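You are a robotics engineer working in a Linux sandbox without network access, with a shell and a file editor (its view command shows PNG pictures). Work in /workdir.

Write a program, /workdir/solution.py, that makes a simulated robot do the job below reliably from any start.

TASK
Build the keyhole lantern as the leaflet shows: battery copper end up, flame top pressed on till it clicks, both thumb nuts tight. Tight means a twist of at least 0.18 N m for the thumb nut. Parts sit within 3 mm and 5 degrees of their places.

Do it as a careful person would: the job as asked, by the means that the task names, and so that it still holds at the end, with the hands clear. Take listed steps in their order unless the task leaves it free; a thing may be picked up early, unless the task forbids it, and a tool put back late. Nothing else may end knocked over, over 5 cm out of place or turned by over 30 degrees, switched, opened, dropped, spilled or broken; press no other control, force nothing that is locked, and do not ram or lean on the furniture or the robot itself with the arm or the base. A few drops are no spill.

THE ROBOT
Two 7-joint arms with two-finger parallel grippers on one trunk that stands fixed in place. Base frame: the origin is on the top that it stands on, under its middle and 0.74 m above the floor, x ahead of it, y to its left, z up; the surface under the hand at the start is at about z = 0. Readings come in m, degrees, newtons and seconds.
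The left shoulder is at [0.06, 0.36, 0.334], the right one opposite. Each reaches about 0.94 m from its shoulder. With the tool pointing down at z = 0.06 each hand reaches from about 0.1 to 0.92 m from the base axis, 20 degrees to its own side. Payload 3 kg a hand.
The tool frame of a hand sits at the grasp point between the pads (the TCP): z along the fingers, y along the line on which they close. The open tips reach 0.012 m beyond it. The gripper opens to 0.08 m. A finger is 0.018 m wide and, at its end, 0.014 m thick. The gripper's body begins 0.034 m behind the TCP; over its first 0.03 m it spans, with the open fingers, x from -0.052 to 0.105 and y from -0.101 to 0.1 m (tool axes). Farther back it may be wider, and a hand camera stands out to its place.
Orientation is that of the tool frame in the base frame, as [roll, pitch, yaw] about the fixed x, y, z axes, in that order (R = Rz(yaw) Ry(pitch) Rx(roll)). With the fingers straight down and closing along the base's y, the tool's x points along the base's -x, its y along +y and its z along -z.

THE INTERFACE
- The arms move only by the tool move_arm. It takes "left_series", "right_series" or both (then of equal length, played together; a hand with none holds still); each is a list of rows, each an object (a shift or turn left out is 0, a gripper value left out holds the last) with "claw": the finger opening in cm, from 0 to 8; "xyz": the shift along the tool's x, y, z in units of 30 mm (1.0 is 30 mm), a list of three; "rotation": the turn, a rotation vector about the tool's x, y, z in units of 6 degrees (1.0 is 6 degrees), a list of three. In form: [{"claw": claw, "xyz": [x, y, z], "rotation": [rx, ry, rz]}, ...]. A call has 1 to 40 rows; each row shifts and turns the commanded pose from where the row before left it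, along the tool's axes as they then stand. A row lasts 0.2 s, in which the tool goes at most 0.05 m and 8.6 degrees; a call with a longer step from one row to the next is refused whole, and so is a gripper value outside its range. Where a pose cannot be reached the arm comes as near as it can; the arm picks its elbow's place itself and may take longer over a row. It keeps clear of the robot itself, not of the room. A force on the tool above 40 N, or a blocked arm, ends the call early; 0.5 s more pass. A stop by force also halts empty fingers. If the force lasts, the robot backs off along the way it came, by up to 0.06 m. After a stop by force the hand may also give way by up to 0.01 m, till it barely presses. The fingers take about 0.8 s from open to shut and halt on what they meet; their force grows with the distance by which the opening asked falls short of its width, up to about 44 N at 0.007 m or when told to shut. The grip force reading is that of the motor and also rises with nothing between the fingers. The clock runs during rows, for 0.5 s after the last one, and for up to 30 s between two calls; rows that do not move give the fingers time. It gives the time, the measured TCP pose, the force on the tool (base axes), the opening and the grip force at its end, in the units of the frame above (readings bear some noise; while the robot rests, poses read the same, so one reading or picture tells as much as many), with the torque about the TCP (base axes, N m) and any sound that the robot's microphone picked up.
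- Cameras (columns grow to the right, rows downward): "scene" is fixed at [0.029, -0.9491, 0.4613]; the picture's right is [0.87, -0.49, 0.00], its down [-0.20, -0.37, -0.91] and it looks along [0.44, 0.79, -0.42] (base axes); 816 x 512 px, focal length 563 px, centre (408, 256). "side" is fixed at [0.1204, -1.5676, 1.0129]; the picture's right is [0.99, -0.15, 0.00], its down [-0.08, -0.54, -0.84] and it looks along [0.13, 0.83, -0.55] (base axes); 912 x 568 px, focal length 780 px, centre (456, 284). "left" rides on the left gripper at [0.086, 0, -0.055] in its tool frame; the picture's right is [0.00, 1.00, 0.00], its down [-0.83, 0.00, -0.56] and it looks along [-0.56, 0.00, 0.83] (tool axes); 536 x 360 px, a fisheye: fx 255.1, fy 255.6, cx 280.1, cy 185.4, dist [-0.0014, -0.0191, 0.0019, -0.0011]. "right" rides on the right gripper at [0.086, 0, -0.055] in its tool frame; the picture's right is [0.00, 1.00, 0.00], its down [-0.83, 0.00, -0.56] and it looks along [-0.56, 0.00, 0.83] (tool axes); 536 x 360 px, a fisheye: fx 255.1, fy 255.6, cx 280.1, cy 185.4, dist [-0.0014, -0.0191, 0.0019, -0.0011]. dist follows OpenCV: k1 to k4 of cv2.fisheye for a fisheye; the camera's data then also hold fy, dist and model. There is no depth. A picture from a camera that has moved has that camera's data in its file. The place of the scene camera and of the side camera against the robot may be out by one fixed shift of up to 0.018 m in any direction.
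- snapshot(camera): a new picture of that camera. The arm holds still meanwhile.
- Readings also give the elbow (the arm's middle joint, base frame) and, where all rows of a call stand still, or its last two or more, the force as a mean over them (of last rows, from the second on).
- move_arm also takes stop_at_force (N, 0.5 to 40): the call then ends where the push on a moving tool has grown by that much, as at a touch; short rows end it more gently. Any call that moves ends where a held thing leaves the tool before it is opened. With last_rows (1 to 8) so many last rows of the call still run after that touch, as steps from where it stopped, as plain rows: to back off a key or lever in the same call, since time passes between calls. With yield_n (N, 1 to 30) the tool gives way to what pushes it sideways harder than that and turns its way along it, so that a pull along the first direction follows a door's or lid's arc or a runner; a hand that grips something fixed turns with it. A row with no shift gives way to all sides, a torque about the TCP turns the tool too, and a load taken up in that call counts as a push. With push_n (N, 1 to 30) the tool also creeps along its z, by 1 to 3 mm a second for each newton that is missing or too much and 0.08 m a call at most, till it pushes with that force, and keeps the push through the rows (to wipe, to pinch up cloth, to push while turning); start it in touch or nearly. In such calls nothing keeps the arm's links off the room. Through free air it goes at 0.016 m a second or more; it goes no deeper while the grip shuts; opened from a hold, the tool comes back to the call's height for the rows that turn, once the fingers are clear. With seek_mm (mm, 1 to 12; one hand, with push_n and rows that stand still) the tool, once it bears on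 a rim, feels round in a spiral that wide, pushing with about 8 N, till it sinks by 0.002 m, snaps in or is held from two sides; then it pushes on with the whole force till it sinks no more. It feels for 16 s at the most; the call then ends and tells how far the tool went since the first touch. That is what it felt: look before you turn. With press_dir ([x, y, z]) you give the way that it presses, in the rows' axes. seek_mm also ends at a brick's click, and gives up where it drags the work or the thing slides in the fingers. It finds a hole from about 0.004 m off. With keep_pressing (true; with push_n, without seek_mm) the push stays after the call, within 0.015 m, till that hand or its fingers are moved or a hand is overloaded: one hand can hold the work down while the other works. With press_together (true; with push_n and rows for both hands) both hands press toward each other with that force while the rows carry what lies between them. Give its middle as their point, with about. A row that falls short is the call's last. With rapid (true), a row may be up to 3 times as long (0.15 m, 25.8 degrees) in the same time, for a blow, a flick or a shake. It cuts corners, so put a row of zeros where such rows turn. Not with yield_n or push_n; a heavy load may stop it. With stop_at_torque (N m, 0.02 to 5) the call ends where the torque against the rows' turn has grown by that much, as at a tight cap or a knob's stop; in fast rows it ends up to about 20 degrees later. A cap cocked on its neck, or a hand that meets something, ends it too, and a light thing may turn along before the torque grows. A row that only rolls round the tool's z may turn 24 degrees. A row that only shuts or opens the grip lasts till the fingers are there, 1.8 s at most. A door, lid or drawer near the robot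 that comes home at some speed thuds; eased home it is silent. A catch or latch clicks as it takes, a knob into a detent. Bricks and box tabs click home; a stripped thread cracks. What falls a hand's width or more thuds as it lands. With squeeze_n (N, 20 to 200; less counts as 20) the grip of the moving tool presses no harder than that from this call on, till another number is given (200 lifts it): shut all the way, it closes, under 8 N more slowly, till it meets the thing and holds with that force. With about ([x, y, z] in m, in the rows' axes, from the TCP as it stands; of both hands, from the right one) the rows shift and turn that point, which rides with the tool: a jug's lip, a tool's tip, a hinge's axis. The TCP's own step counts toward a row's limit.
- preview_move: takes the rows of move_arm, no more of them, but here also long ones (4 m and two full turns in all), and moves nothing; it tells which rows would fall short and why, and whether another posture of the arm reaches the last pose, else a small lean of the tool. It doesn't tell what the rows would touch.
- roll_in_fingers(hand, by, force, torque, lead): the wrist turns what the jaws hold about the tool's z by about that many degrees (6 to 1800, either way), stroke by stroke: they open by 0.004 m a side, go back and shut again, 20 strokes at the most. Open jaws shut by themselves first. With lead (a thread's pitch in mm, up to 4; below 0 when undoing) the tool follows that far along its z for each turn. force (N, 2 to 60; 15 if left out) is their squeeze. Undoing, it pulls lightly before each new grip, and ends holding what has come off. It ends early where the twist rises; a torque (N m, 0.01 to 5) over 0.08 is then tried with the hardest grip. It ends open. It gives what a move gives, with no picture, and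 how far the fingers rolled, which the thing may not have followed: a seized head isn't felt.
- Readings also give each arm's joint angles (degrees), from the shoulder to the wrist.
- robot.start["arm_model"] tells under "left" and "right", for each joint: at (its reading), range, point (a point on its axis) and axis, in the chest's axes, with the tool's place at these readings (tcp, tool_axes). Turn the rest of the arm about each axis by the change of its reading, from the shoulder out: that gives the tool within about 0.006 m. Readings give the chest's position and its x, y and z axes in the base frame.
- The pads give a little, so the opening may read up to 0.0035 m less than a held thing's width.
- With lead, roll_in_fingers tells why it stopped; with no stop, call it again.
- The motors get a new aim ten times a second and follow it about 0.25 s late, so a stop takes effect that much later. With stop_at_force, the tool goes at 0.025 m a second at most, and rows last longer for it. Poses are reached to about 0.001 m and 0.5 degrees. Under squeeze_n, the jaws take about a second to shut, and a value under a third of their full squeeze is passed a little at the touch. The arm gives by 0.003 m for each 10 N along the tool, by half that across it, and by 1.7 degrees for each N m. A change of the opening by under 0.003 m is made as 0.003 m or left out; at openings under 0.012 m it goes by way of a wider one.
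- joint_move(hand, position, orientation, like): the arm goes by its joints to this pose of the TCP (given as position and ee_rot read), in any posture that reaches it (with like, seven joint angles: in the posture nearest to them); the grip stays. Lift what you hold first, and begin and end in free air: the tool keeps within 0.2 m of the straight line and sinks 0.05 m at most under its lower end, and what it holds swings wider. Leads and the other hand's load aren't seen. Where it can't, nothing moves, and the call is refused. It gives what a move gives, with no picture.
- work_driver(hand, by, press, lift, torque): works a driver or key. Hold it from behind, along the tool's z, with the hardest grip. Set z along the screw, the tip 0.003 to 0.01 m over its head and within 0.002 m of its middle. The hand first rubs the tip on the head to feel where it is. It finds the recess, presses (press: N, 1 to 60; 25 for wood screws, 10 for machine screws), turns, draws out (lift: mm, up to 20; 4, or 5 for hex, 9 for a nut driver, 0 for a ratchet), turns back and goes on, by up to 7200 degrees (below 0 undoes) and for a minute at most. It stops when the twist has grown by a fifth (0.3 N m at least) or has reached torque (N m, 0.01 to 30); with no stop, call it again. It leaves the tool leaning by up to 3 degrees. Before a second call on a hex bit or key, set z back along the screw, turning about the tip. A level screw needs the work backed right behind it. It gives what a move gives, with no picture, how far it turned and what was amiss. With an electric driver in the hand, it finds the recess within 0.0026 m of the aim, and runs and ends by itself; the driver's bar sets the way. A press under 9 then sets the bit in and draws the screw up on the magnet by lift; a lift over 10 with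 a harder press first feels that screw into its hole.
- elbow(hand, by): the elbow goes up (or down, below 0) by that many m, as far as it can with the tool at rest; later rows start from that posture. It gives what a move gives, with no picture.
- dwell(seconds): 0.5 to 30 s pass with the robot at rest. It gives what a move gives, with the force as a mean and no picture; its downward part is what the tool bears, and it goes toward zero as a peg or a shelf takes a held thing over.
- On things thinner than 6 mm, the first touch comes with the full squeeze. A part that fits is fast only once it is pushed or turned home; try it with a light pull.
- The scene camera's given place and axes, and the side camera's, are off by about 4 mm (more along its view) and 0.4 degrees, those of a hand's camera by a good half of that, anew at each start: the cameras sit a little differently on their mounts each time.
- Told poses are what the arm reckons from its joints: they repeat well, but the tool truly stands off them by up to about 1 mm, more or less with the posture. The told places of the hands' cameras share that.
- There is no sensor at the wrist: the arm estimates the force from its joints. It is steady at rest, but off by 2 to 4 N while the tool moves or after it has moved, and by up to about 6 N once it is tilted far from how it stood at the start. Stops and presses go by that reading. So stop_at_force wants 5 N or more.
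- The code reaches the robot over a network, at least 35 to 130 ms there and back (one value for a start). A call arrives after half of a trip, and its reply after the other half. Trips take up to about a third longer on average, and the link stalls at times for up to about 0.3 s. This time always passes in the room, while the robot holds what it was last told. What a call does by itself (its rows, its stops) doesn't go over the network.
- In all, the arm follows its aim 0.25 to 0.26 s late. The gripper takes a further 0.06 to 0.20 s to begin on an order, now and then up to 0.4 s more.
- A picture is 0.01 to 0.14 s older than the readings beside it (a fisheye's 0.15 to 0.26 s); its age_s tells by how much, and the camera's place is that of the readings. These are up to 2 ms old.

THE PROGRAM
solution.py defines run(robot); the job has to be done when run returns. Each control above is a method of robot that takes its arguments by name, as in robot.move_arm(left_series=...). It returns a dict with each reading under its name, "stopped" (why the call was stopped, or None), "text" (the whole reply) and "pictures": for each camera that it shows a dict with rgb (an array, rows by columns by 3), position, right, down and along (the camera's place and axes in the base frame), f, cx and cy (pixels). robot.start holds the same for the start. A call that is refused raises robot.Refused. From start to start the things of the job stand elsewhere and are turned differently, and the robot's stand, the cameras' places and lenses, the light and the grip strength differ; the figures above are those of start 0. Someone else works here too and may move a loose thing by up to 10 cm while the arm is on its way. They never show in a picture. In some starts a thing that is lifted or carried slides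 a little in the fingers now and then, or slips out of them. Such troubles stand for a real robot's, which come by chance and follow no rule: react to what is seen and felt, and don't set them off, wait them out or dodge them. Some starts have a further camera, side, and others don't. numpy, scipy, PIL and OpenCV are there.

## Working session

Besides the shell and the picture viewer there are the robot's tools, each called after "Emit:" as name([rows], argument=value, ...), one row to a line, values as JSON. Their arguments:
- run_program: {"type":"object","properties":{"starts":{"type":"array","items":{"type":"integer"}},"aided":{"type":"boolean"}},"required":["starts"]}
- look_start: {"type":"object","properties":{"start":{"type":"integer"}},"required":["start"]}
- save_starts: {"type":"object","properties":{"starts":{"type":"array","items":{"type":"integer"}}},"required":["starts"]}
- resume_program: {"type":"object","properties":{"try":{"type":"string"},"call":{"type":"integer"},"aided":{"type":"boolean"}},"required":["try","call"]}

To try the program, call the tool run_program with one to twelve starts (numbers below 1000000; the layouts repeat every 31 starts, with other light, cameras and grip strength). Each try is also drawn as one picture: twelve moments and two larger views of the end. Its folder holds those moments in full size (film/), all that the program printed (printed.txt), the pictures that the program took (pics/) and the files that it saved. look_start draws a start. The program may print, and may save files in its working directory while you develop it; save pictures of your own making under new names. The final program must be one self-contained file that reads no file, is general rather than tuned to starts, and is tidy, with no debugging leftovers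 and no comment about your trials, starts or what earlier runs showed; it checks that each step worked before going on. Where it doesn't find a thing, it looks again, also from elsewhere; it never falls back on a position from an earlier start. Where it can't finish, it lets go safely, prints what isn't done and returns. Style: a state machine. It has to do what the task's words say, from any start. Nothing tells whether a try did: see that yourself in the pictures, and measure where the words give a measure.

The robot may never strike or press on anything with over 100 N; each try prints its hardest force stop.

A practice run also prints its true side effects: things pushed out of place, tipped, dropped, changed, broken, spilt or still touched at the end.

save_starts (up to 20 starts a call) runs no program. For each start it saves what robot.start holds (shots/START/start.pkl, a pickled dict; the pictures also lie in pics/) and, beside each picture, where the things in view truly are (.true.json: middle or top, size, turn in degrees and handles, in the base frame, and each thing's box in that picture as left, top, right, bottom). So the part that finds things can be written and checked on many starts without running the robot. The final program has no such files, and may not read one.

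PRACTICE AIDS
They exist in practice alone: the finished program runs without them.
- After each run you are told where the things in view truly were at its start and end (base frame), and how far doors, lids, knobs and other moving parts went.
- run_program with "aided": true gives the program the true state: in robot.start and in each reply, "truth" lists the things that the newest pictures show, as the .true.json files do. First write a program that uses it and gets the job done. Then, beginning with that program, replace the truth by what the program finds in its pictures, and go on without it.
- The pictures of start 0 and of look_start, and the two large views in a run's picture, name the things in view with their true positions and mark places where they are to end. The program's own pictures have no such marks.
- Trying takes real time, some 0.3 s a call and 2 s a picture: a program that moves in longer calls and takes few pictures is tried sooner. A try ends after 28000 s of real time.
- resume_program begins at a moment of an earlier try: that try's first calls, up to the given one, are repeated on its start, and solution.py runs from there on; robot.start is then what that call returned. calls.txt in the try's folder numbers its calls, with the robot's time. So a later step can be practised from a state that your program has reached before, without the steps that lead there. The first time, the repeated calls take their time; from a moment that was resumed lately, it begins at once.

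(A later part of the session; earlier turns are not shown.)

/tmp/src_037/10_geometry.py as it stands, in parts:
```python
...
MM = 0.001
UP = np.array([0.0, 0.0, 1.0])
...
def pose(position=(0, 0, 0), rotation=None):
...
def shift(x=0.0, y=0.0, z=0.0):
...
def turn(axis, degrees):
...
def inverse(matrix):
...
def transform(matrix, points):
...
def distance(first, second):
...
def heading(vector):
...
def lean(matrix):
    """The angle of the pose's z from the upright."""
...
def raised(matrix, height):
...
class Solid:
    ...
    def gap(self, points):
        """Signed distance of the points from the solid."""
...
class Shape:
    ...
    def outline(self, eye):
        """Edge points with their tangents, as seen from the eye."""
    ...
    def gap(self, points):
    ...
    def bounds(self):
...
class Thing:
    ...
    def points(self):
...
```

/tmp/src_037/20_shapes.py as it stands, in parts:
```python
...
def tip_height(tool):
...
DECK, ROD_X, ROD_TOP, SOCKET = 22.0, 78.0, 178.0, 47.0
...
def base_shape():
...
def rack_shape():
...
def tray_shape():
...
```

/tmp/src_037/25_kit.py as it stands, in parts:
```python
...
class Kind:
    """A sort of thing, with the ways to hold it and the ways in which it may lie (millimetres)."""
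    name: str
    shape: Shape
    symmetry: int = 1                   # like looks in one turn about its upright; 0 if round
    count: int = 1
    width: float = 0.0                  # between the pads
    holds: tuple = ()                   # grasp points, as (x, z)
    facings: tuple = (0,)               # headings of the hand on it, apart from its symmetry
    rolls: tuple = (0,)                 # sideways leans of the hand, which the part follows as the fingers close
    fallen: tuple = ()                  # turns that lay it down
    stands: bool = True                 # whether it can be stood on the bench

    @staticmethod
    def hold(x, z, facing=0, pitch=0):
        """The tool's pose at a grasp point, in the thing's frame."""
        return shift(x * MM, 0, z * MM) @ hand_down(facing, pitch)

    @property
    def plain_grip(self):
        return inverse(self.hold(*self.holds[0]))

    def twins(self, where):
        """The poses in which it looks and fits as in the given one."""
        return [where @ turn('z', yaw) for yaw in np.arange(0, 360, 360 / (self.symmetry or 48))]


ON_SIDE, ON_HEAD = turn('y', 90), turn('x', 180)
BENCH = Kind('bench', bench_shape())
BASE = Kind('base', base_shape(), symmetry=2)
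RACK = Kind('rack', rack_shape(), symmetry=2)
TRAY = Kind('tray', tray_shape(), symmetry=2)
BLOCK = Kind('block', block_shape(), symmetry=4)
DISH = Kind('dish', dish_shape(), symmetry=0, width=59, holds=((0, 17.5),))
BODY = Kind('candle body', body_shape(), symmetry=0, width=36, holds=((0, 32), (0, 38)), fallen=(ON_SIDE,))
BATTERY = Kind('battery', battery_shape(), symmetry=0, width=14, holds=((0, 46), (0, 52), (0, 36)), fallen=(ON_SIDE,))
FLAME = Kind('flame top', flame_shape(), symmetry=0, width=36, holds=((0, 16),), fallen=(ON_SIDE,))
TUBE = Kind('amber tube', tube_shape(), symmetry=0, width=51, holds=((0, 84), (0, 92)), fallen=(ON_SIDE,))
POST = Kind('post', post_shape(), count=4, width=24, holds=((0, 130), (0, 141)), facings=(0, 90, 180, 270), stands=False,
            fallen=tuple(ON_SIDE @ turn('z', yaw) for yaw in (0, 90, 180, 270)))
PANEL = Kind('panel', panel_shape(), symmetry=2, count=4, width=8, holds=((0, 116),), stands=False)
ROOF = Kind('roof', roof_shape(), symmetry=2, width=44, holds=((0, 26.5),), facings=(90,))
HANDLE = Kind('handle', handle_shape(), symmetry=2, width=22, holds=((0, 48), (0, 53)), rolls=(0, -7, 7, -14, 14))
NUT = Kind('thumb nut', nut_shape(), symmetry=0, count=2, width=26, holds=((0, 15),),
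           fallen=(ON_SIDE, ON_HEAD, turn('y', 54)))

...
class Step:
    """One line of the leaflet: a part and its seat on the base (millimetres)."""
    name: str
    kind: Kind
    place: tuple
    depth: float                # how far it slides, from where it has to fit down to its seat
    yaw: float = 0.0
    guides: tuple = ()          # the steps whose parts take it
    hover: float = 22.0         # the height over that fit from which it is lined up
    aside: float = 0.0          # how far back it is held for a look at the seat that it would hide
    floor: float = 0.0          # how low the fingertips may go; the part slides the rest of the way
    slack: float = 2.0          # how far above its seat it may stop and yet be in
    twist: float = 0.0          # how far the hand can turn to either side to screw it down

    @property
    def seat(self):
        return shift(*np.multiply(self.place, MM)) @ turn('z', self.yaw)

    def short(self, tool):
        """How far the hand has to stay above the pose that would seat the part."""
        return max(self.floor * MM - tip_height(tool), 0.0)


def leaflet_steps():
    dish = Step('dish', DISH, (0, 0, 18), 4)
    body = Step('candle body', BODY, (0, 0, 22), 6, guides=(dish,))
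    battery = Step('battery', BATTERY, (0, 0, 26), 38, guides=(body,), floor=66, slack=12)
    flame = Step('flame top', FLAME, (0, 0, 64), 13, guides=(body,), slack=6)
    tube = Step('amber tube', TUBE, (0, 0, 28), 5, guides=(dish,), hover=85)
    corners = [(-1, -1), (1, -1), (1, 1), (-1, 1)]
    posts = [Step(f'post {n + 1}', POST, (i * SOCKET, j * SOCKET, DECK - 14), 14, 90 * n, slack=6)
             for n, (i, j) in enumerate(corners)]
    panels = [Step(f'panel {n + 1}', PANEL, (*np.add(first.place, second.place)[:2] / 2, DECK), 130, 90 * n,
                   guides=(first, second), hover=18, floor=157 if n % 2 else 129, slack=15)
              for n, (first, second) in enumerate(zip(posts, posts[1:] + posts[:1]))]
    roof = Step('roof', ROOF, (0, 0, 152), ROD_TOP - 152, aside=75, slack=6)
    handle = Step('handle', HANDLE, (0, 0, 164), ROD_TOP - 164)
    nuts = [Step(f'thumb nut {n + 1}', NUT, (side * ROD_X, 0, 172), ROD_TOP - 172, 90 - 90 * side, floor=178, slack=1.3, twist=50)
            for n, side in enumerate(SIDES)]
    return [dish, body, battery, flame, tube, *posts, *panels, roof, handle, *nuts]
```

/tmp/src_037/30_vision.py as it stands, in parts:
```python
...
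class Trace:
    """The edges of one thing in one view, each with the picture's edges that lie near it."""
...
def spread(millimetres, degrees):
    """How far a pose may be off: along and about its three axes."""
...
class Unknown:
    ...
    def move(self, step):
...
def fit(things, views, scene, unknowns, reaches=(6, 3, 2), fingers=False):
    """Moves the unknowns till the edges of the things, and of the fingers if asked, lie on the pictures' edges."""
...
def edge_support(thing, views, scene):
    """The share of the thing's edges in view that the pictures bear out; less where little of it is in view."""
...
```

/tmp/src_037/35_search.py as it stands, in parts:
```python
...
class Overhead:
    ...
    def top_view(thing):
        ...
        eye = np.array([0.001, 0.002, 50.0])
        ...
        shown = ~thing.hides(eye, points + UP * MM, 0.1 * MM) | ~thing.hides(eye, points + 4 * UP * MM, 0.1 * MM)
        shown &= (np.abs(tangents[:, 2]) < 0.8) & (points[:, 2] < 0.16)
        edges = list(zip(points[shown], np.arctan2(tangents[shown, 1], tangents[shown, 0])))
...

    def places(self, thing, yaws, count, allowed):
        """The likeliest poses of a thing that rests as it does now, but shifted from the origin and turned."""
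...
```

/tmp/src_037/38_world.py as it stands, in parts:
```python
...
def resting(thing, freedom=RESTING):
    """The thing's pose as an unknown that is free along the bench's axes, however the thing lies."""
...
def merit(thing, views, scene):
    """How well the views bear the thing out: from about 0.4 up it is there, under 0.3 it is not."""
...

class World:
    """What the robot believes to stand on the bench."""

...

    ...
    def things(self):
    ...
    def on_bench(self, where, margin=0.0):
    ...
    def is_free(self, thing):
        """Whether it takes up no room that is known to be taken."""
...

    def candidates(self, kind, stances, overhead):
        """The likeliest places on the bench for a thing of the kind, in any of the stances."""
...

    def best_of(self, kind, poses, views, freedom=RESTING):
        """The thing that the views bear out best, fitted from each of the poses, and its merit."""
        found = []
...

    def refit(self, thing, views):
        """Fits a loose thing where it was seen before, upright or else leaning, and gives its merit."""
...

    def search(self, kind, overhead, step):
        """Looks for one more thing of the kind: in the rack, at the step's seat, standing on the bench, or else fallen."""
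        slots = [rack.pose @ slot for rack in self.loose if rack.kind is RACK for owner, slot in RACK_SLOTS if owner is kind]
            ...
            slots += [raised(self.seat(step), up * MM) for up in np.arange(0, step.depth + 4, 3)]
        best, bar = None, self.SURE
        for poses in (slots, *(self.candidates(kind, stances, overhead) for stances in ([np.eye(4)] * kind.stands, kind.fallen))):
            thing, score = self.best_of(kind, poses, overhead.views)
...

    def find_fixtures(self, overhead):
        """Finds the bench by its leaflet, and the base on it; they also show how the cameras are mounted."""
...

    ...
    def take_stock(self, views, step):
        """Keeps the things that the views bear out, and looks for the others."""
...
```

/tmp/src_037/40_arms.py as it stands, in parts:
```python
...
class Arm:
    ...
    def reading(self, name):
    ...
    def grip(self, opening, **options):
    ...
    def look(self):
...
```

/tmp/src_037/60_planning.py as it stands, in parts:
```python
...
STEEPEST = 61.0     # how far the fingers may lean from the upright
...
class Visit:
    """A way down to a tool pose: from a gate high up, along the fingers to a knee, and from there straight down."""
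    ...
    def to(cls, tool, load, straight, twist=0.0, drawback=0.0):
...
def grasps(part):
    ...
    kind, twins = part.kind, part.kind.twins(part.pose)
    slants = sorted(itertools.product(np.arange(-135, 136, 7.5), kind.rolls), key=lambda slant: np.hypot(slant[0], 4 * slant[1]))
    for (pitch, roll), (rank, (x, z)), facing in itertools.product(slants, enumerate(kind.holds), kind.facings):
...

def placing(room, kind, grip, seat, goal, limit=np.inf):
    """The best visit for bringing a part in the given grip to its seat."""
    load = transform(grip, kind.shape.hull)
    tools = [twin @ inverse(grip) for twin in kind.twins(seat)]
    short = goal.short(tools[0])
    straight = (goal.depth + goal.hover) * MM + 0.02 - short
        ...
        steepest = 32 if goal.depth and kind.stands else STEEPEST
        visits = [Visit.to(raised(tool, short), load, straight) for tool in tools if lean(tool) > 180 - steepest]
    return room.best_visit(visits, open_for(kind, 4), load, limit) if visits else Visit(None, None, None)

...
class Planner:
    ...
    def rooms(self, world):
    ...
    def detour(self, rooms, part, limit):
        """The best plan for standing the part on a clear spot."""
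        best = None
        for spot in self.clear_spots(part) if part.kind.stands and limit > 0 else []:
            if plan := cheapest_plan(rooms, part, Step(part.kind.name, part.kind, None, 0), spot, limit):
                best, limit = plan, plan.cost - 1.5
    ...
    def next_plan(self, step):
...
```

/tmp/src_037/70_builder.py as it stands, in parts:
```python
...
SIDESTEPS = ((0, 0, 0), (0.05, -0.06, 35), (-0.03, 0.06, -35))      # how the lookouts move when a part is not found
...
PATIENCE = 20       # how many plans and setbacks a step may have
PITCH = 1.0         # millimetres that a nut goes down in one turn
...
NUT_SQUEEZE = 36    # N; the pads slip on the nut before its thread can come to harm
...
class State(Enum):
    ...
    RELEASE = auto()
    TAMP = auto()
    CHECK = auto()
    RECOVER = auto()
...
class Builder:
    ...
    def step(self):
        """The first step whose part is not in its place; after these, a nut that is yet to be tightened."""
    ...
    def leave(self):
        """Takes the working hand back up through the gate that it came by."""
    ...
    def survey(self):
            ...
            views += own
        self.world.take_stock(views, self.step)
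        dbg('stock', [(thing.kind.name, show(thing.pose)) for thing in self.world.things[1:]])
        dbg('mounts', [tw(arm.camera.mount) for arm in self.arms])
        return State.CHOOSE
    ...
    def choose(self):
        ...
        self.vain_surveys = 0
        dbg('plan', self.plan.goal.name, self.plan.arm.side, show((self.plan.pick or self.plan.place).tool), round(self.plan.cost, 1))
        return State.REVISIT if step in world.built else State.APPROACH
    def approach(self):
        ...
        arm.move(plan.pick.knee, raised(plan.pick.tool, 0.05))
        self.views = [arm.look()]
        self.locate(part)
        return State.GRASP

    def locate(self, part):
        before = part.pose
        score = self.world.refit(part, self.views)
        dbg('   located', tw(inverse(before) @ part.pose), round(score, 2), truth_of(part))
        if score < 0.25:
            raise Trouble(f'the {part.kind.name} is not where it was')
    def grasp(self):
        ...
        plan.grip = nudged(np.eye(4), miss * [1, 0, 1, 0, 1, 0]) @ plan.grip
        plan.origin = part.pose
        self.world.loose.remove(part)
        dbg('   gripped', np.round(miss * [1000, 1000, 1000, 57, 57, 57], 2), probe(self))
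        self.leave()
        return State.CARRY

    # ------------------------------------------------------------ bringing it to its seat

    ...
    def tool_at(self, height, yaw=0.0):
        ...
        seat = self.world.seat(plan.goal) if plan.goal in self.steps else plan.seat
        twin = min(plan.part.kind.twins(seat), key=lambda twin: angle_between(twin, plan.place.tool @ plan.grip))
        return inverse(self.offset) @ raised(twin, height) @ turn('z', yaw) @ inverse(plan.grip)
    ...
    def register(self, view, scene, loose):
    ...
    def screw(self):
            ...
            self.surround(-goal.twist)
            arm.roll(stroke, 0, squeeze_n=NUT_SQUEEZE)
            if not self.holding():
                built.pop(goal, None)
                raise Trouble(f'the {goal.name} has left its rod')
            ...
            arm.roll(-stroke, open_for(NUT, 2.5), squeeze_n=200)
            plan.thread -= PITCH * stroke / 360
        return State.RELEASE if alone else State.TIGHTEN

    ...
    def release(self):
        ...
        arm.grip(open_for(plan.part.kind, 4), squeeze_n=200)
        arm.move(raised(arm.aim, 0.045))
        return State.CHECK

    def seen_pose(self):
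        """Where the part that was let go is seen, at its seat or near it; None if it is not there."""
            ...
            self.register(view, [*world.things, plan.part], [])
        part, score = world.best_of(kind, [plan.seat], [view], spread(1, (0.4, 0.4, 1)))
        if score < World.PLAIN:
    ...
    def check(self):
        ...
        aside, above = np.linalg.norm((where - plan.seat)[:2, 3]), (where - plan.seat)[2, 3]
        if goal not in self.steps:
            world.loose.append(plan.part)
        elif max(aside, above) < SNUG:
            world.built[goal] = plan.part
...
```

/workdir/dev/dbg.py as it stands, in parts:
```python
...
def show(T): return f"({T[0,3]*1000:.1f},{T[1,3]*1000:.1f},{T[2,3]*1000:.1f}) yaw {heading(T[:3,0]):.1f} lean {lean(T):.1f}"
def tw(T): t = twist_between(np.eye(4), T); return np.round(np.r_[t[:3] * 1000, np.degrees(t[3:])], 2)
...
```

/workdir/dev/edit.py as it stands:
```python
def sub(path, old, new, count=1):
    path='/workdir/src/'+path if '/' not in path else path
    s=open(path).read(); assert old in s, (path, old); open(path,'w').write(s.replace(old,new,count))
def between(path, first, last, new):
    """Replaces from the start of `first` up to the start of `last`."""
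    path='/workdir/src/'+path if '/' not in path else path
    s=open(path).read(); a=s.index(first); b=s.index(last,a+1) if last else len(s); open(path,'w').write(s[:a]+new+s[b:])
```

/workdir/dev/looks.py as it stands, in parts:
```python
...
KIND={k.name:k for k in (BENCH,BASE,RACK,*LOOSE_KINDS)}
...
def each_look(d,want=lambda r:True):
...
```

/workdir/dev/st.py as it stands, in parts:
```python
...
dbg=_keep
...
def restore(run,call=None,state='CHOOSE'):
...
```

```bash
cd /workdir && python3 - <<'E'
exec(open('dev/edit.py').read())
K='25_kit.py'
sub(K,'''    stands: bool = True                 # whether it can be stood on the bench
''','''    sway: float = 0.0                   # how far off a stance it may be let go, and yet settle in it
    stands: bool = True                 # whether it can be stood on the bench
    top: float = 0.0                    # the height of its flat top, where a fallen part may come to lie
''')
sub(K,'''        return [where @ turn('z', yaw) for yaw in np.arange(0, 360, 360 / (self.symmetry or 48))]
''','''        return [where @ turn('z', yaw) for yaw in np.arange(0, 360, 360 / (self.symmetry or 48))]

    @property
    def stances(self):
        return [np.eye(4)] * self.stands + list(self.fallen)

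    def middle(self, where):
        return transform(where, UP * self.shape.bounds.centre[2])

    def lying(self, stance):
        """The pose in which it touches the bench in that stance, with its middle over the origin."""
        return shift(*-self.middle(stance)[:2], -transform(stance, self.shape.skin)[:, 2].min()) @ stance

    def yaws(self, stance, step):
        """The headings at which it looks different in that stance."""
        return np.arange(0, 360 if 1 < lean(stance) < 179 else 360 / self.symmetry if self.symmetry else 1, step)
''')
sub(K,"base_shape(), symmetry=2)","base_shape(), symmetry=2, top=DECK)")
sub(K,"rack_shape(), symmetry=2)","rack_shape(), symmetry=2, top=25.6)")
sub(K,"tray_shape(), symmetry=2)","tray_shape(), symmetry=2, top=3)")
sub(K,"holds=((0, 17.5),))","holds=((0, 17.5),), fallen=(ON_SIDE, ON_HEAD), sway=15)")
sub(K,"holds=((0, 32), (0, 38)), fallen=(ON_SIDE,))","holds=((0, 32), (0, 38), (0, 21)), fallen=(ON_SIDE, ON_HEAD), sway=15)")
sub(K,"holds=((0, 16),), fallen=(ON_SIDE,))","holds=((0, 16),), fallen=(ON_SIDE, turn('y', 130)), sway=15)")
sub(K,"holds=((0, 26.5),), facings=(90,))","holds=((0, 26.5),), facings=(90,), top=12.4)")
sub(K,"turn('y', 54)))","turn('y', 54)), sway=15)")
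sub(K,'''to screw it down

''','''to screw it down
    leans: tuple = (0,)         # the leans at which it may be let go

''')
sub(K,'''    def short(self, tool):''','''    def poses(self, seat):
        """The poses in which its part may be let go at the seat."""
        stances = [self.kind.lying(turn('y', angle)) for angle in self.leans]
        return [twin @ stance for twin in self.kind.twins(seat) for stance in stances]

    def short(self, tool):''')
sub(K,'''def leaflet_steps():''','''def stopover(part):
    """A stop on the bench. A fallen part may be left there in any stance, to be turned on with the next grip."""
    kind = part.kind
    leans = [angle for angle in np.arange(-180, 180, 7.5)
             if any(abs(abs(angle) - lean(stance)) < kind.sway + 1 for stance in kind.stances)]
    return Step(kind.name, kind, None, 0, leans=leans if lean(part.pose) > 20 else [0])


def leaflet_steps():''')
sub('35_search.py',"(points[:, 2] < 0.16)","(outline[:, 2] < 0.16)")
W='38_world.py'
sub(W,'''class World:''','''def evidence(thing, views, scene):
    """How many more of the thing's edge points the views bear out than chance would."""
    return sum(len(Trace(thing, view, scene, 2)) for view in views) * (edge_support(thing, views, scene) - 0.3)


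class World:''')
between(W,"    def candidates(","    def best_of(",'''    @property
    def tops(self):
        """The things with flat tops, each with the height of its top."""
        return {thing: thing.pose[2, 3] + thing.kind.top * MM for thing in self.things[1:] if thing.kind.top}

    def ground(self, place):
        """The height of what lies under the place: the bench, or a flat thing on it."""
        return max((top for thing, top in self.tops.items() if thing.gap([*place[:2], top - MM]) < 0), default=0.0)

    def candidates(self, kind, stances, overhead, heights=(0.0,)):
        """The likeliest poses for a thing of the kind, in any of the stances and on ground of any of the heights."""
        def allowed(where):
            borne = abs(self.ground(kind.middle(where)) - height) < MM
            return borne and self.on_bench(where) and self.is_free(replace(model, pose=where))

        for height, stance in itertools.product(heights, stances):
            model = Thing(kind.shape, raised(kind.lying(stance), height))
            yaws = kind.yaws(stance, min(12.0, 0.5 / np.ptp(model.points()[:, :2], axis=0).max()))
            yield from overhead.places(model, yaws, 2 if height else 4, allowed)

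''')
sub(W,'''    def refit(self, thing, views):''','''    def settled(self, thing, views):
        """The thing as it is, unless the views plainly show it in another stance."""
        kind, place, found = thing.kind, thing.kind.middle(thing.pose), []
        for stance in kind.stances if kind.stands and kind.fallen else []:
            for yaw in kind.yaws(stance, 30):
                other = Thing(kind.shape, shift(*place[:2], self.ground(place)) @ turn('z', yaw) @ kind.lying(stance), kind)
                fit([other], views, self.things, [resting(other, spread((5, 5, 0.3), (0.05, 0.05, 10)))], (8, 4, 2))
                found.append((evidence(other, views, self.things), other))
        most, other = max(found, key=lambda pair: pair[0], default=(0, None))
        dbg('   settled', round(evidence(thing, views, self.things)), [(round(e), round(lean(t.pose))) for e, t in sorted(found, key=lambda p: -p[0])[:4]])
        return other if most > max(1.15 * evidence(thing, views, self.things), 0) else thing

    def refit(self, thing, views):''')
between(W,"        best, bar = None, self.SURE\n","    def find_fixtures(",'''        stages = ((slots, self.CERTAIN), (self.candidates(kind, [np.eye(4)] * kind.stands, overhead), self.CERTAIN),
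                  (self.candidates(kind, kind.fallen, overhead), self.PLAIN),
                  (self.candidates(kind, kind.stances, overhead, self.tops.values() if kind.holds else ()), 0))
        best, bar = None, self.SURE
        for poses, enough in stages:
            thing, score = self.best_of(kind, poses, overhead.views)
            dbg('search', kind.name, round(score, 2), thing and show(thing.pose))
            if score > bar:
                best, bar = thing, score
            if bar > enough:
                break
        return best if not best or any(distance(best.pose, slot) < 0.01 for slot in slots) else self.settled(best, overhead.views)

''')
sub(W,'''standing on the bench, or else fallen."""''','''standing, fallen, or on another thing."""''')
P='60_planning.py'
between(P,"    slants = sorted(","def placing(",'''    floor, unturned = part.points()[:, 2].min() + 1.5 * MM, 90 * (lean(part.pose) > 110)
    slants = sorted(itertools.product(np.arange(-180, 180, 7.5), kind.rolls), key=lambda slant: np.hypot(slant[0], 4 * slant[1]))
    for (pitch, roll), (rank, (x, z)), facing in itertools.product(slants, enumerate(kind.holds), kind.facings):
        hold, options = kind.hold(x, z, facing, pitch), []
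        for twin in twins:
            tool = twin @ hold
            if abs(tool[2, 1]) < 0.12 and lean(tool) > 180 - STEEPEST:
                tool = raised(tool, max(tool[2, 3] - 12 * MM, floor) - tip_height(tool))
                options.append((tool @ turn('x', roll), inverse(tool) @ twin))
                slant = max(180 - lean(tool), abs(pitch) - unturned)
        if options:
            yield (slant / 20) ** 2 + (roll / 5) ** 2 + rank, turn('x', roll), options


''')
sub(P,"for twin in kind.twins(seat)]\n    short","for twin in goal.poses(seat)]\n    short")
sub(P,'''        visits = [Visit.to(raised(tool, short), load, straight) for tool in tools if lean(tool) > 180 - steepest]
''','''        visits = [Visit.to(raised(tool, short), load, straight, drawback=lean(tool @ grip) / 5) for tool in tools
                  if lean(tool) > 180 - steepest and abs(tool[2, 1]) < 0.15]
''')
sub(P,"Step(part.kind.name, part.kind, None, 0), spot, limit)","stopover(part), spot, limit)")
sub(P,"The best plan for standing the part on a clear spot.","The best plan for putting the part on a clear spot, as nearly upright as can be.")
B='70_builder.py'
sub(B,"min(plan.part.kind.twins(seat), key","min(plan.goal.poses(seat), key")
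E
cat > dev/t_settle.py <<'E'
exec(open('/workdir/dev/st.py').read())
VERBOSE[0]=False
def world_of(r):
    W=World(); T=list(r['scene'].values()); W.bench=next(t for t in T if t.kind is BENCH); W.base=next(t for t in T if t.kind is BASE); W.loose=[t for t in T if t.kind not in (BENCH,BASE)]; return W
def table(W,thing,views):
    kind=thing.kind; place=kind.middle(thing.pose); out=[]
    for stance in kind.stances:
        best=(-999,0)
        for yaw in kind.yaws(stance,30):
            other = Thing(kind.shape, shift(*place[:2], W.ground(place)) @ turn('z', yaw) @ kind.lying(stance), kind)
            fit([other], views, W.things, [resting(other, spread((5, 5, 0.3), (0.05, 0.05, 10)))], (8, 4, 2))
            best=max(best,(round(evidence(other,views,W.things)),round(float(merit(other,views,W.things)),2)))
        out.append(f'{lean(stance):.0f}:{best[0]}/{best[1]}')
    return f'{kind.name[:8]:8} now {lean(thing.pose):3.0f}:{evidence(thing,views,W.things):.0f}/{merit(thing,views,W.things):.2f} | '+' '.join(out)
if __name__=='__main__':
  for run in sys.argv[1:]:
    for r in each_look(run,lambda r:r['state']=='APPROACH' and KIND[r['part'][1]].fallen and KIND[r['part'][1]].stands):
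        W=world_of(r); W.loose.remove(r['thing']); t0=time.time()
        print(table(W,r['thing'],[r['view']]),run[-8:],r['call'],f'{time.time()-t0:.1f}s',flush=True)
E
(python3 dev/t_settle.py runs/037_start{1,2,4,8,10} >/tmp/a.txt & python3 dev/t_settle.py runs/037_start{12,14,16,17} runs/036_start1 > /tmp/b.txt; wait); sort /tmp/a.txt /tmp/b.txt | cut -c1-110
```

```text
amber tu now   0:-43/0.03 | 0:-44/0.03 90:-28/0.01 _start16 177 0.2s
amber tu now   0:101/0.88 | 0:100/0.87 90:-22/0.07 7_start8 404 0.2s
amber tu now   0:104/0.87 | 0:103/0.86 90:-19/0.13 7_start2 250 0.3s
amber tu now   0:104/0.90 | 0:101/0.88 90:-25/0.13 6_start1 238 0.2s
amber tu now   0:104/0.90 | 0:104/0.89 90:-23/0.06 7_start1 221 0.3s
amber tu now   0:104/0.90 | 0:104/0.89 90:12/0.27 _start12 217 0.3s
amber tu now   0:106/0.91 | 0:105/0.91 90:-26/0.15 7_start4 235 0.2s
amber tu now   0:91/0.82 | 0:89/0.81 90:-16/0.19 _start14 111 0.2s
amber tu now   0:92/0.83 | 0:85/0.79 90:-21/0.07 _start10 209 0.2s
amber tu now   0:94/0.84 | 0:84/0.78 90:-22/0.07 _start17 199 0.2s
amber tu now   0:97/0.86 | 0:84/0.78 90:-21/0.08 _start16 226 0.2s
amber tu now   0:98/0.86 | 0:94/0.84 90:-23/0.07 _start14 257 0.2s
battery  now   0:16/0.43 | 0:17/0.45 90:3/0.19 _start14 140 0.2s
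battery  now   0:42/0.76 | 0:41/0.76 90:-6/0.22 6_start1 176 0.2s
battery  now   0:46/0.80 | 0:47/0.82 90:0/0.29 7_start2 154 0.2s
battery  now   0:46/0.81 | 0:46/0.82 90:-2/0.2 7_start8 113 0.2s
battery  now   0:50/0.84 | 0:48/0.83 90:0/0.27 _start16 110 0.2s
battery  now   0:50/0.85 | 0:49/0.85 90:-3/0.26 _start14 169 0.2s
battery  now   0:51/0.86 | 0:49/0.86 90:-5/0.24 7_start4 167 0.2s
battery  now   0:52/0.87 | 0:51/0.87 90:2/0.33 7_start1 148 0.2s
battery  now   0:53/0.88 | 0:51/0.87 90:-1/0.28 7_start8 142 0.2s
battery  now   0:53/0.88 | 0:52/0.88 90:0/0.3 _start17 136 0.2s
battery  now   0:53/0.88 | 0:53/0.88 90:-3/0.19 6_start1 144 0.2s
battery  now   0:53/0.89 | 0:52/0.88 90:-2/0.27 7_start8 275 0.2s
battery  now   0:53/0.89 | 0:52/0.89 90:-1/0.22 _start12 153 0.2s
battery  now   0:54/0.89 | 0:53/0.89 90:-2/0.28 _start10 146 0.2s
battery  now  90:28/0.70 | 0:-2/0.12 90:6/0.38 _start17 107 0.2s
battery  now  90:28/0.71 | 0:-2/0.12 90:28/0.71 7_start8 194 0.2s
battery  now  90:29/0.71 | 0:-4/0.1 90:29/0.72 7_start8 246 0.2s
candle b now   0:-30/0.01 | 0:-31/0.01 90:-15/0.02 180:-25/0.01 7_start2 77 0.2s
candle b now   0:34/0.73 | 0:33/0.73 90:8/0.38 180:32/0.89 6_start1 82 0.2s
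candle b now   0:34/0.74 | 0:35/0.74 90:6/0.36 180:32/0.9 7_start1 84 0.2s
candle b now   0:36/0.63 | 0:34/0.62 90:-5/0.25 180:19/0.55 7_start8 82 0.2s
candle b now   0:45/0.71 | 0:45/0.71 90:15/0.45 180:41/0.78 7_start2 125 0.2s
candle b now   0:47/0.73 | 0:47/0.74 90:14/0.43 180:35/0.72 7_start4 137 0.2s
candle b now   0:48/0.74 | 0:47/0.74 90:13/0.43 180:34/0.7 _start14 80 0.2s
candle b now   0:49/0.75 | 0:46/0.73 90:17/0.47 180:32/0.68 _start16 81 0.2s
candle b now   0:51/0.78 | 0:51/0.77 90:9/0.39 180:43/0.82 _start10 116 0.2s
candle b now   0:53/0.78 | 0:52/0.78 90:9/0.39 180:24/0.63 7_start4 107 0.2s
candle b now   0:54/0.80 | 0:54/0.8 90:11/0.41 180:43/0.81 _start17 77 0.2s
candle b now   0:55/0.82 | 0:55/0.81 90:17/0.47 180:48/0.87 _start12 121 0.3s
candle b now   0:56/0.81 | 0:54/0.8 90:16/0.46 180:46/0.84 7_start1 113 0.2s
candle b now   0:57/0.82 | 0:57/0.83 90:20/0.5 180:47/0.85 6_start1 110 0.2s
dish     now   0:54/0.53 | 0:56/0.53 90:-6/0.22 180:33/0.7 _start12 86 0.3s
dish     now   0:63/0.56 | 0:61/0.55 90:-4/0.24 180:28/0.67 _start10 53 0.3s
dish     now   0:68/0.58 | 0:69/0.59 90:-5/0.23 180:28/0.65 7_start1 52 0.3s
dish     now   0:69/0.59 | 0:69/0.59 90:-5/0.23 180:31/0.67 _start17 48 0.3s
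dish     now   0:71/0.60 | 0:71/0.6 90:0/0.3 180:11/0.46 _start12 53 0.3s
dish     now   0:72/0.60 | 0:71/0.59 90:-4/0.24 180:30/0.68 6_start1 51 0.3s
dish     now   0:80/0.63 | 0:81/0.63 90:-1/0.29 180:45/0.79 7_start2 48 0.3s
dish     now   0:80/0.63 | 0:82/0.64 90:-5/0.23 180:28/0.63 _start14 51 0.3s
dish     now   0:83/0.64 | 0:81/0.64 90:-4/0.23 180:24/0.58 _start10 84 0.3s
dish     now   0:85/0.64 | 0:85/0.64 90:-5/0.22 180:45/0.81 7_start4 48 0.3s
dish     now   0:92/0.68 | 0:88/0.67 90:-4/0.24 180:17/0.51 7_start8 53 0.3s
dish     now   0:93/0.69 | 0:91/0.68 90:-3/0.26 180:18/0.52 _start16 52 0.3s
dish     now   0:99/0.71 | 0:97/0.7 90:-6/0.2 180:24/0.58 7_start4 77 0.3s
flame to now   0:45/0.89 | 0:37/0.79 90:-1/0.24 130:5/0.35 7_start8 305 0.4s
flame to now   0:47/0.86 | 0:42/0.81 90:-3/0.24 130:9/0.4 7_start1 180 0.5s
flame to now   0:48/0.88 | 0:44/0.83 90:2/0.33 130:10/0.41 6_start1 209 0.4s
flame to now   0:49/0.84 | 0:44/0.79 90:-3/0.27 130:4/0.34 7_start4 200 0.4s
flame to now   0:49/0.85 | 0:48/0.84 90:-4/0.19 130:-6/0.22 _start17 165 0.4s
flame to now   0:51/0.86 | 0:46/0.81 90:-2/0.22 130:2/0.32 7_start8 334 0.4s
flame to now   0:52/0.88 | 0:45/0.8 90:-6/0.22 130:-2/0.27 _start14 198 0.4s
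flame to now   0:52/0.88 | 0:48/0.84 90:-2/0.28 130:0/0.3 7_start2 186 0.4s
flame to now   0:54/0.90 | 0:50/0.86 90:-5/0.25 130:0/0.3 _start10 175 0.4s
flame to now   0:55/0.91 | 0:50/0.86 90:-2/0.25 130:-1/0.29 _start16 142 0.4s
flame to now   0:55/0.91 | 0:52/0.88 90:-1/0.27 130:1/0.32 _start12 182 0.5s
thumb nu now   0:-0/0.29 | 0:0/0.3 90:34/0.74 180:-4/0.19 54:9/0.42 6_start1 979 0.4s
thumb nu now   0:2/0.33 | 0:2/0.33 90:25/0.62 180:-3/0.22 54:4/0.35 6_start1 1088 0.5s
thumb nu now   0:2/0.33 | 0:2/0.33 90:35/0.75 180:-2/0.17 54:5/0.37 6_start1 925 0.5s
thumb nu now   0:2/0.33 | 0:3/0.34 90:23/0.6 180:-6/0.21 54:8/0.4 6_start1 1033 0.5s
thumb nu now   0:22/0.62 | 0:22/0.62 90:3/0.33 180:-3/0.26 54:9/0.43 _start10 711 0.4s
thumb nu now   0:25/0.66 | 0:26/0.67 90:6/0.38 180:-7/0.22 54:13/0.49 _start17 684 0.4s
thumb nu now   0:27/0.65 | 0:27/0.65 90:13/0.47 180:-6/0.21 54:10/0.42 7_start2 696 0.4s
thumb nu now   0:27/0.68 | 0:28/0.7 90:6/0.37 180:-5/0.24 54:12/0.46 _start16 594 0.4s
thumb nu now   0:28/0.66 | 0:28/0.66 90:13/0.46 180:-7/0.19 54:6/0.37 _start14 596 0.4s
thumb nu now   0:28/0.69 | 0:28/0.7 90:7/0.38 180:-8/0.21 54:9/0.42 7_start4 654 0.4s
thumb nu now   0:28/0.70 | 0:28/0.69 90:7/0.38 180:-8/0.21 54:16/0.5 _start12 734 0.4s
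thumb nu now   0:28/0.70 | 0:28/0.69 90:7/0.39 180:3/0.34 54:10/0.43 7_start2 578 0.5s
thumb nu now   0:28/0.79 | 0:28/0.79 90:9/0.41 180:14/0.48 54:12/0.45 _start10 679 0.4s
thumb nu now   0:29/0.68 | 0:29/0.68 90:16/0.51 180:-8/0.2 54:8/0.4 _start12 614 0.4s
thumb nu now   0:29/0.71 | 0:29/0.71 90:9/0.41 180:-7/0.21 54:10/0.43 _start10 601 0.4s
thumb nu now   0:29/0.72 | 0:29/0.72 90:9/0.4 180:-1/0.29 54:13/0.49 6_start1 762 0.5s
thumb nu now   0:30/0.69 | 0:31/0.71 90:9/0.41 180:-2/0.21 54:13/0.47 _start16 673 0.4s
thumb nu now   0:30/0.74 | 0:31/0.74 90:12/0.45 180:-9/0.19 54:12/0.46 7_start8 888 0.4s
thumb nu now   0:32/0.71 | 0:31/0.7 90:6/0.39 180:-8/0.2 54:7/0.42 7_start8 692 0.4s
thumb nu now   0:32/0.75 | 0:31/0.73 90:11/0.43 180:-8/0.19 54:12/0.46 7_start8 938 0.4s
thumb nu now   0:32/0.76 | 0:31/0.74 90:10/0.43 180:1/0.32 54:14/0.49 7_start8 807 0.4s
thumb nu now   0:33/0.64 | 0:33/0.64 90:15/0.48 180:-2/0.15 54:6/0.36 _start17 570 0.4s
thumb nu now   0:34/0.78 | 0:33/0.77 90:6/0.36 180:-2/0.28 54:12/0.46 _start10 572 0.5s
thumb nu now   0:36/0.78 | 0:35/0.76 90:16/0.5 180:1/0.24 54:12/0.44 7_start1 624 0.4s
thumb nu now   0:36/0.78 | 0:36/0.78 90:13/0.47 180:-7/0.21 54:8/0.4 _start14 676 0.4s
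thumb nu now   0:38/0.85 | 0:39/0.84 90:6/0.38 180:-2/0.21 54:14/0.46 7_start4 738 0.4s
thumb nu now   0:39/0.82 | 0:41/0.84 90:14/0.48 180:-1/0.23 54:9/0.41 6_start1 630 0.4s
thumb nu now   0:40/0.79 | 0:41/0.8 90:7/0.39 180:-3/0.22 54:7/0.46 6_start1 707 0.4s
thumb nu now   0:41/0.80 | 0:41/0.8 90:3/0.34 180:-6/0.18 54:7/0.43 _start17 651 0.4s
thumb nu now   0:41/0.80 | 0:41/0.8 90:6/0.37 180:-3/0.23 54:4/0.35 7_start1 709 0.4s
thumb nu now   0:41/0.81 | 0:43/0.85 90:2/0.33 180:-4/0.21 54:6/0.4 6_start1 597 0.4s
thumb nu now   0:42/0.84 | 0:42/0.84 90:5/0.36 180:-3/0.17 54:8/0.44 7_start2 663 0.4s
thumb nu now   0:44/0.85 | 0:43/0.85 90:5/0.36 180:-3/0.21 54:8/0.45 7_start1 590 0.4s
thumb nu now   0:45/0.85 | 0:45/0.85 90:6/0.35 180:-2/0.17 54:7/0.44 _start12 704 0.4s
thumb nu now   0:50/0.92 | 0:49/0.91 90:2/0.34 180:-7/0.15 54:7/0.42 _start12 581 0.4s
thumb nu now   0:6/0.38 | 0:5/0.37 90:27/0.66 180:-3/0.16 54:5/0.37 6_start1 871 0.5s
thumb nu now   0:7/0.40 | 0:5/0.37 90:4/0.35 180:-8/0.18 54:4/0.35 6_start1 817 0.5s
```

```bash
cd /workdir && python3 - <<'E'
exec(open('dev/edit.py').read())
W='38_world.py'; B='70_builder.py'
between(W,"def evidence(","class World:",'''def evidence(thing, views, scene):
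    """How many more of the thing's edge points the views bear out than chance would; in doubt, it stands upright."""
    surplus = sum(len(Trace(thing, view, scene, 2)) for view in views) * (edge_support(thing, views, scene) - 0.3)
    return surplus * (1.15 if lean(thing.pose) < 10 else 1.0)


''')
between(W,"    def settled(","    def refit(",'''    def restance(self, thing, views):
        """Gives the thing the stance that the views bear out best, and tells whether that is another one."""
        kind, place, found = thing.kind, thing.kind.middle(thing.pose), [thing]
        scene = [other for other in self.things if other is not thing]
        for stance in kind.stances if kind.stands and kind.fallen else []:
            for yaw in kind.yaws(stance, 20):
                found.append(replace(thing, pose=shift(*place[:2], self.ground(place)) @ turn('z', yaw) @ kind.lying(stance)))
                fit(found[-1:], views, scene, [resting(found[-1], spread((5, 5, 0.3), (0.05, 0.05, 10)))], (8, 4, 2))
        best = max(found, key=lambda other: max(evidence(other, views, scene), 0))
        dbg('   stances', round(evidence(thing, views, scene)), round(evidence(best, views, scene)), show(best.pose))
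        if changed := lean(inverse(thing.pose) @ best.pose) > 5:
            thing.pose = best.pose
        return changed

''')
sub(W,'''        return best if not best or any(distance(best.pose, slot) < 0.01 for slot in slots) else self.settled(best, overhead.views)
''','''        if best:
            self.restance(best, overhead.views)
        return best
''')
between(B,"        self.views = [arm.look()]\n        self.locate(part)","    def locate(",'''        self.views = [arm.look()]
        if self.world.restance(part, self.views):
            self.locate(part)
            self.leave()
            return State.CHOOSE
        self.locate(part)
        return State.GRASP

''')
between(B,"    def seen_pose(","        part, score = world.best_of(kind, [plan.seat], [view], spread(1, (0.4",'''    def settle(self):
        """Sees how a part that was left on the bench has come to rest."""
        plan, part = self.plan, self.plan.part
        part.pose, self.views = plan.seat, [plan.arm.look()]
        self.world.loose.append(part)
        self.world.restance(part, self.views)
        self.locate(part)
        self.leave()
        return State.SURVEY if plan.returning else State.CHOOSE

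    def seen_pose(self):
        """Where the part that was let go is seen, at its seat or near it; None if it is not there."""
        plan, kind, view, world = self.plan, self.plan.part.kind, self.plan.arm.look(), copy(self.world)
        world.built = {step: part for step, part in world.built.items() if part is not plan.part}
        plan.part.pose = plan.seat
        self.register(view, [*world.things, plan.part], [])
''')
sub(B,'''        arm.move(raised(arm.aim, 0.045))
        return State.CHECK
''','''        arm.move(raised(arm.aim, 0.045))
        return State.CHECK if plan.goal in self.steps else State.SETTLE
''')
sub(B,'''        if goal not in self.steps:
            world.loose.append(plan.part)
        elif max(aside''','''        if max(aside''')
sub(B,'''        self.leave()
        return State.SURVEY if plan.returning else State.CHOOSE

    def tamp''','''        self.leave()
        return State.CHOOSE

    def tamp''')
sub(B,"    TAMP = auto()\n","    SETTLE = auto()\n    TAMP = auto()\n")
E
grep -n "vain_surveys\|PATIENCE" src/70_builder.py; sed -n 258,264p src/10_geometry.py
```

```text
10:PATIENCE = 20       # how many plans and setbacks a step may have
57:        self.vain_surveys = 0
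74:                state = State.RECOVER if self.attempts[self.step] < PATIENCE + 4 else State.END
129:        views, lookouts = [], np.add(LOOKOUTS, [*SIDESTEPS[self.vain_surveys % len(SIDESTEPS)], 0])
155:        if step is None or self.attempts[step] >= PATIENCE:
165:            self.vain_surveys += 1
169:        self.vain_surveys = 0
479:        return State.SURVEY if self.attempts[self.step] < PATIENCE else State.FINISH
        return (np.vstack([np.zeros((0, 3)), *(points for points, _ in patches)]),
                np.array([name for points, name in patches for _ in points]))


@dataclass(eq=False)
class Thing:
    shape: Shape
```

```bash
cd /workdir && python3 - <<'E'
exec(open('dev/edit.py').read())
W='38_world.py'; B='70_builder.py'
sub(W,"@ best.pose) > 5:","@ best.pose) > 5 and merit(best, views, scene) > self.SURE:")
sub(B,"PATIENCE = 20 ","PATIENCE = 36 ")
sub(B,"            self.vain_surveys += 1\n","")
sub(B,"        self.vain_surveys = 0\n        dbg('plan'","        dbg('plan'")
sub(B,"        self.world.take_stock(views, self.step)\n","        self.world.take_stock(views, self.step)\n        self.vain_surveys += 1\n")
sub(B,"        plan.origin = part.pose\n","        plan.origin, self.vain_surveys = part.pose, 0\n")
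sub(B,"        self.vain_surveys = 0\n\n    @property","        self.vain_surveys = 0       # since a part was last taken up\n\n    @property")
sub(B,"        return State.SURVEY if self.attempts[self.step] < PATIENCE else State.FINISH","        hopeful = self.attempts[self.step] < PATIENCE and self.vain_surveys < 2 * len(SIDESTEPS)\n        return State.SURVEY if hopeful else State.FINISH")
sub(B,'''            arm.roll(stroke, 0, squeeze_n=NUT_SQUEEZE)
''','''            arm.roll(stroke, 0, squeeze_n=NUT_SQUEEZE)
            dbg('   stroke', round(plan.thread, 2), arm.reading('ft_torque'), arm.reading('ft_force'), arm.reading('finger_force'), tw(inverse(arm.aim) @ arm.tool)[5])
''')
sub(B,'''            plan.thread -= PITCH * stroke / 360
''','''            dbg('   back', arm.reading('ft_torque'), tw(inverse(arm.aim) @ arm.tool)[5])
            plan.thread -= PITCH * stroke / 360
''')
E
cat > /tmp/e.py <<'E'
exec(open('/workdir/dev/st.py').read())
VERBOSE[0]=False
def sim(b,step):
    W=b.world
    for i in range(6):
        t0=time.time(); p=b.planner.next_plan(step)
        if not p: print('  NONE'); return
        room=b.planner.rooms(W)[b.arms.index(p.arm)]
        pl=placing(room,p.part.kind,p.grip,p.seat,p.goal); at=pl.tool@p.grip
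        print(f'  {p.part.kind.name} {lean(p.part.pose):.0f}->{lean(at):.0f} {p.arm.side} pick {180-lean(p.pick.tool):.0f} ({p.pick.cost:.1f}) place {180-lean(pl.tool):.0f} ({pl.cost:.1f}) total {p.cost:.1f} hold {np.round(inverse(p.grip)[:3,3]*1000)} at {at[:3,3].round(3)} {time.time()-t0:.0f}s')
        if p.goal is step: return
        k=p.part.kind; st=min(k.stances,key=lambda s:abs(lean(s)-lean(at)))
        p.part.pose=shift(*k.middle(at)[:2])@turn('z',heading(at[:3,2]))@k.lying(st)
for run,call in (('037_start1',753),('037_start8',982),('037_start13',751)):
    b=restore('runs/'+run,call); print(run); sim(b,b.step)
for n,st in ((0,1),(1,1),(3,1),(3,0),(4,0),(2,0)):
    b=restore('runs/037_start13'); step=b.steps[n]; k=step.kind
    part=next(t for t in b.world.loose if t.kind is k); part.pose=shift(0.38,-0.33)@turn('z',70)@k.lying(k.fallen[st]); print(k.name); sim(b,step)
E
python3 /tmp/e.py
```

```text
037_start1
  thumb nut 180->105 left pick 45 (4.5) place 30 (21.8) total 31.4 hold [-0.  0. -0.] at [ 0.347 -0.184  0.017] 24s
  thumb nut 90->15 right pick 45 (1.2) place 30 (4.2) total 10.5 hold [-4. -0. 15.] at [ 0.342 -0.181  0.002] 9s
  thumb nut 0->0 left pick 0 (0.5) place 0 (0.4) total 1.0 hold [-0. -0. 15.] at [0.324 0.154 0.175] 2s
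037_start8
  thumb nut 180->105 right pick 45 (0.5) place 30 (21.8) total 27.3 hold [-0. -0. -0.] at [ 0.517 -0.487  0.017] 24s
  thumb nut 90->45 right pick 37 (1.5) place 8 (9.3) total 17.8 hold [-4.  0. 15.] at [ 0.515 -0.478  0.005] 10s
  thumb nut 54->0 right pick 17 (1.5) place 38 (1.4) total 6.4 hold [ 2. -0. 16.] at [ 0.52 -0.48  0.  ] 6s
  thumb nut 0->0 right pick 0 (0.3) place 0 (4.2) total 4.6 hold [-0.  0. 15.] at [0.292 0.027 0.175] 2s
037_start13
  thumb nut 180->105 left pick 45 (0.5) place 30 (21.7) total 27.3 hold [-0. -0. -0.] at [ 0.348 -0.199  0.017] 40s
  thumb nut 90->15 left pick 22 (2.2) place 53 (4.1) total 17.6 hold [ 3. -0. 15.] at [ 0.361 -0.139  0.004] 14s
  thumb nut 0->0 left pick 0 (0.3) place 0 (1.2) total 1.5 hold [-0. -0. 15.] at [0.355 0.26  0.175] 3s
dish
  dish 180->97 right pick 45 (0.5) place 38 (20.2) total 25.8 hold [-0.  0. -1.] at [ 0.44  -0.387  0.031] 170s
  dish 90->0 left pick 38 (1.0) place 52 (1.4) total 9.4 hold [ 3. -0. 17.] at [ 0.5   -0.36   0.002] 17s
  dish 0->0 right pick 8 (0.4) place 7 (5.0) total 5.5 hold [ 0. -0. 19.] at [0.342 0.183 0.018] 8s
candle bodyTraceback (most recent call last):
  File "/tmp/e.py", line 18, in <module>
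    part=next(t for t in b.world.loose if t.kind is k); part.pose=shift(0.38,-0.33)@turn('z',70)@k.lying(k.fallen[st]); print(k.name); sim(b,step)
                                                                                                                                       ~~~^^^^^^^^
  File "/tmp/e.py", line 6, in sim
    t0=time.time(); p=b.planner.next_plan(step)
                      ~~~~~~~~~~~~~~~~~~~^^^^^^
  File "/tmp/_all.py", line 1691, in next_plan
    if plan := self.rescue(rooms, step):
               ~~~~~~~~~~~^^^^^^^^^^^^^
  File "/tmp/_all.py", line 1642, in rescue
    ahead.built = {**self.world.built, step: Thing(step.kind.shape, self.world.seat(step))}
                                                                    ~~~~~~~~~~~~~~~^^^^^^
  File "/tmp/_all.py", line 1159, in seat
    for where in (self.base.pose @ guide.seat, self.built[guide].pose)] for guide in step.guides])
                                               ~~~~~~~~~~^^^^^^^
KeyError: Step(name='dish', kind=Kind(name='dish', shape=<__main__.Shape object at 0x7fc8e1d46f90>, symmetry=0, count=1, width=59, holds=((0, 17.5),), facings=(0,), rolls=(0,), fallen=(array([[ 0.,  0.,  1.,  0.],
       [ 0.,  1.,  0.,  0.],
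       [-1.,  0.,  0.,  0.],
       [ 0.,  0.,  0.,  1.]]), array([[ 1.,  0.,  0.,  0.],
       [ 0., -1., -0.,  0.],
       [ 0.,  0., -1.,  0.],
       [ 0.,  0.,  0.,  1.]])), sway=15, stands=True, top=0.0), place=(0, 0, 18), depth=4, yaw=0.0, guides=(), hover=22.0, aside=0.0, floor=0.0, slack=2.0, twist=0.0, leans=(0,))
```

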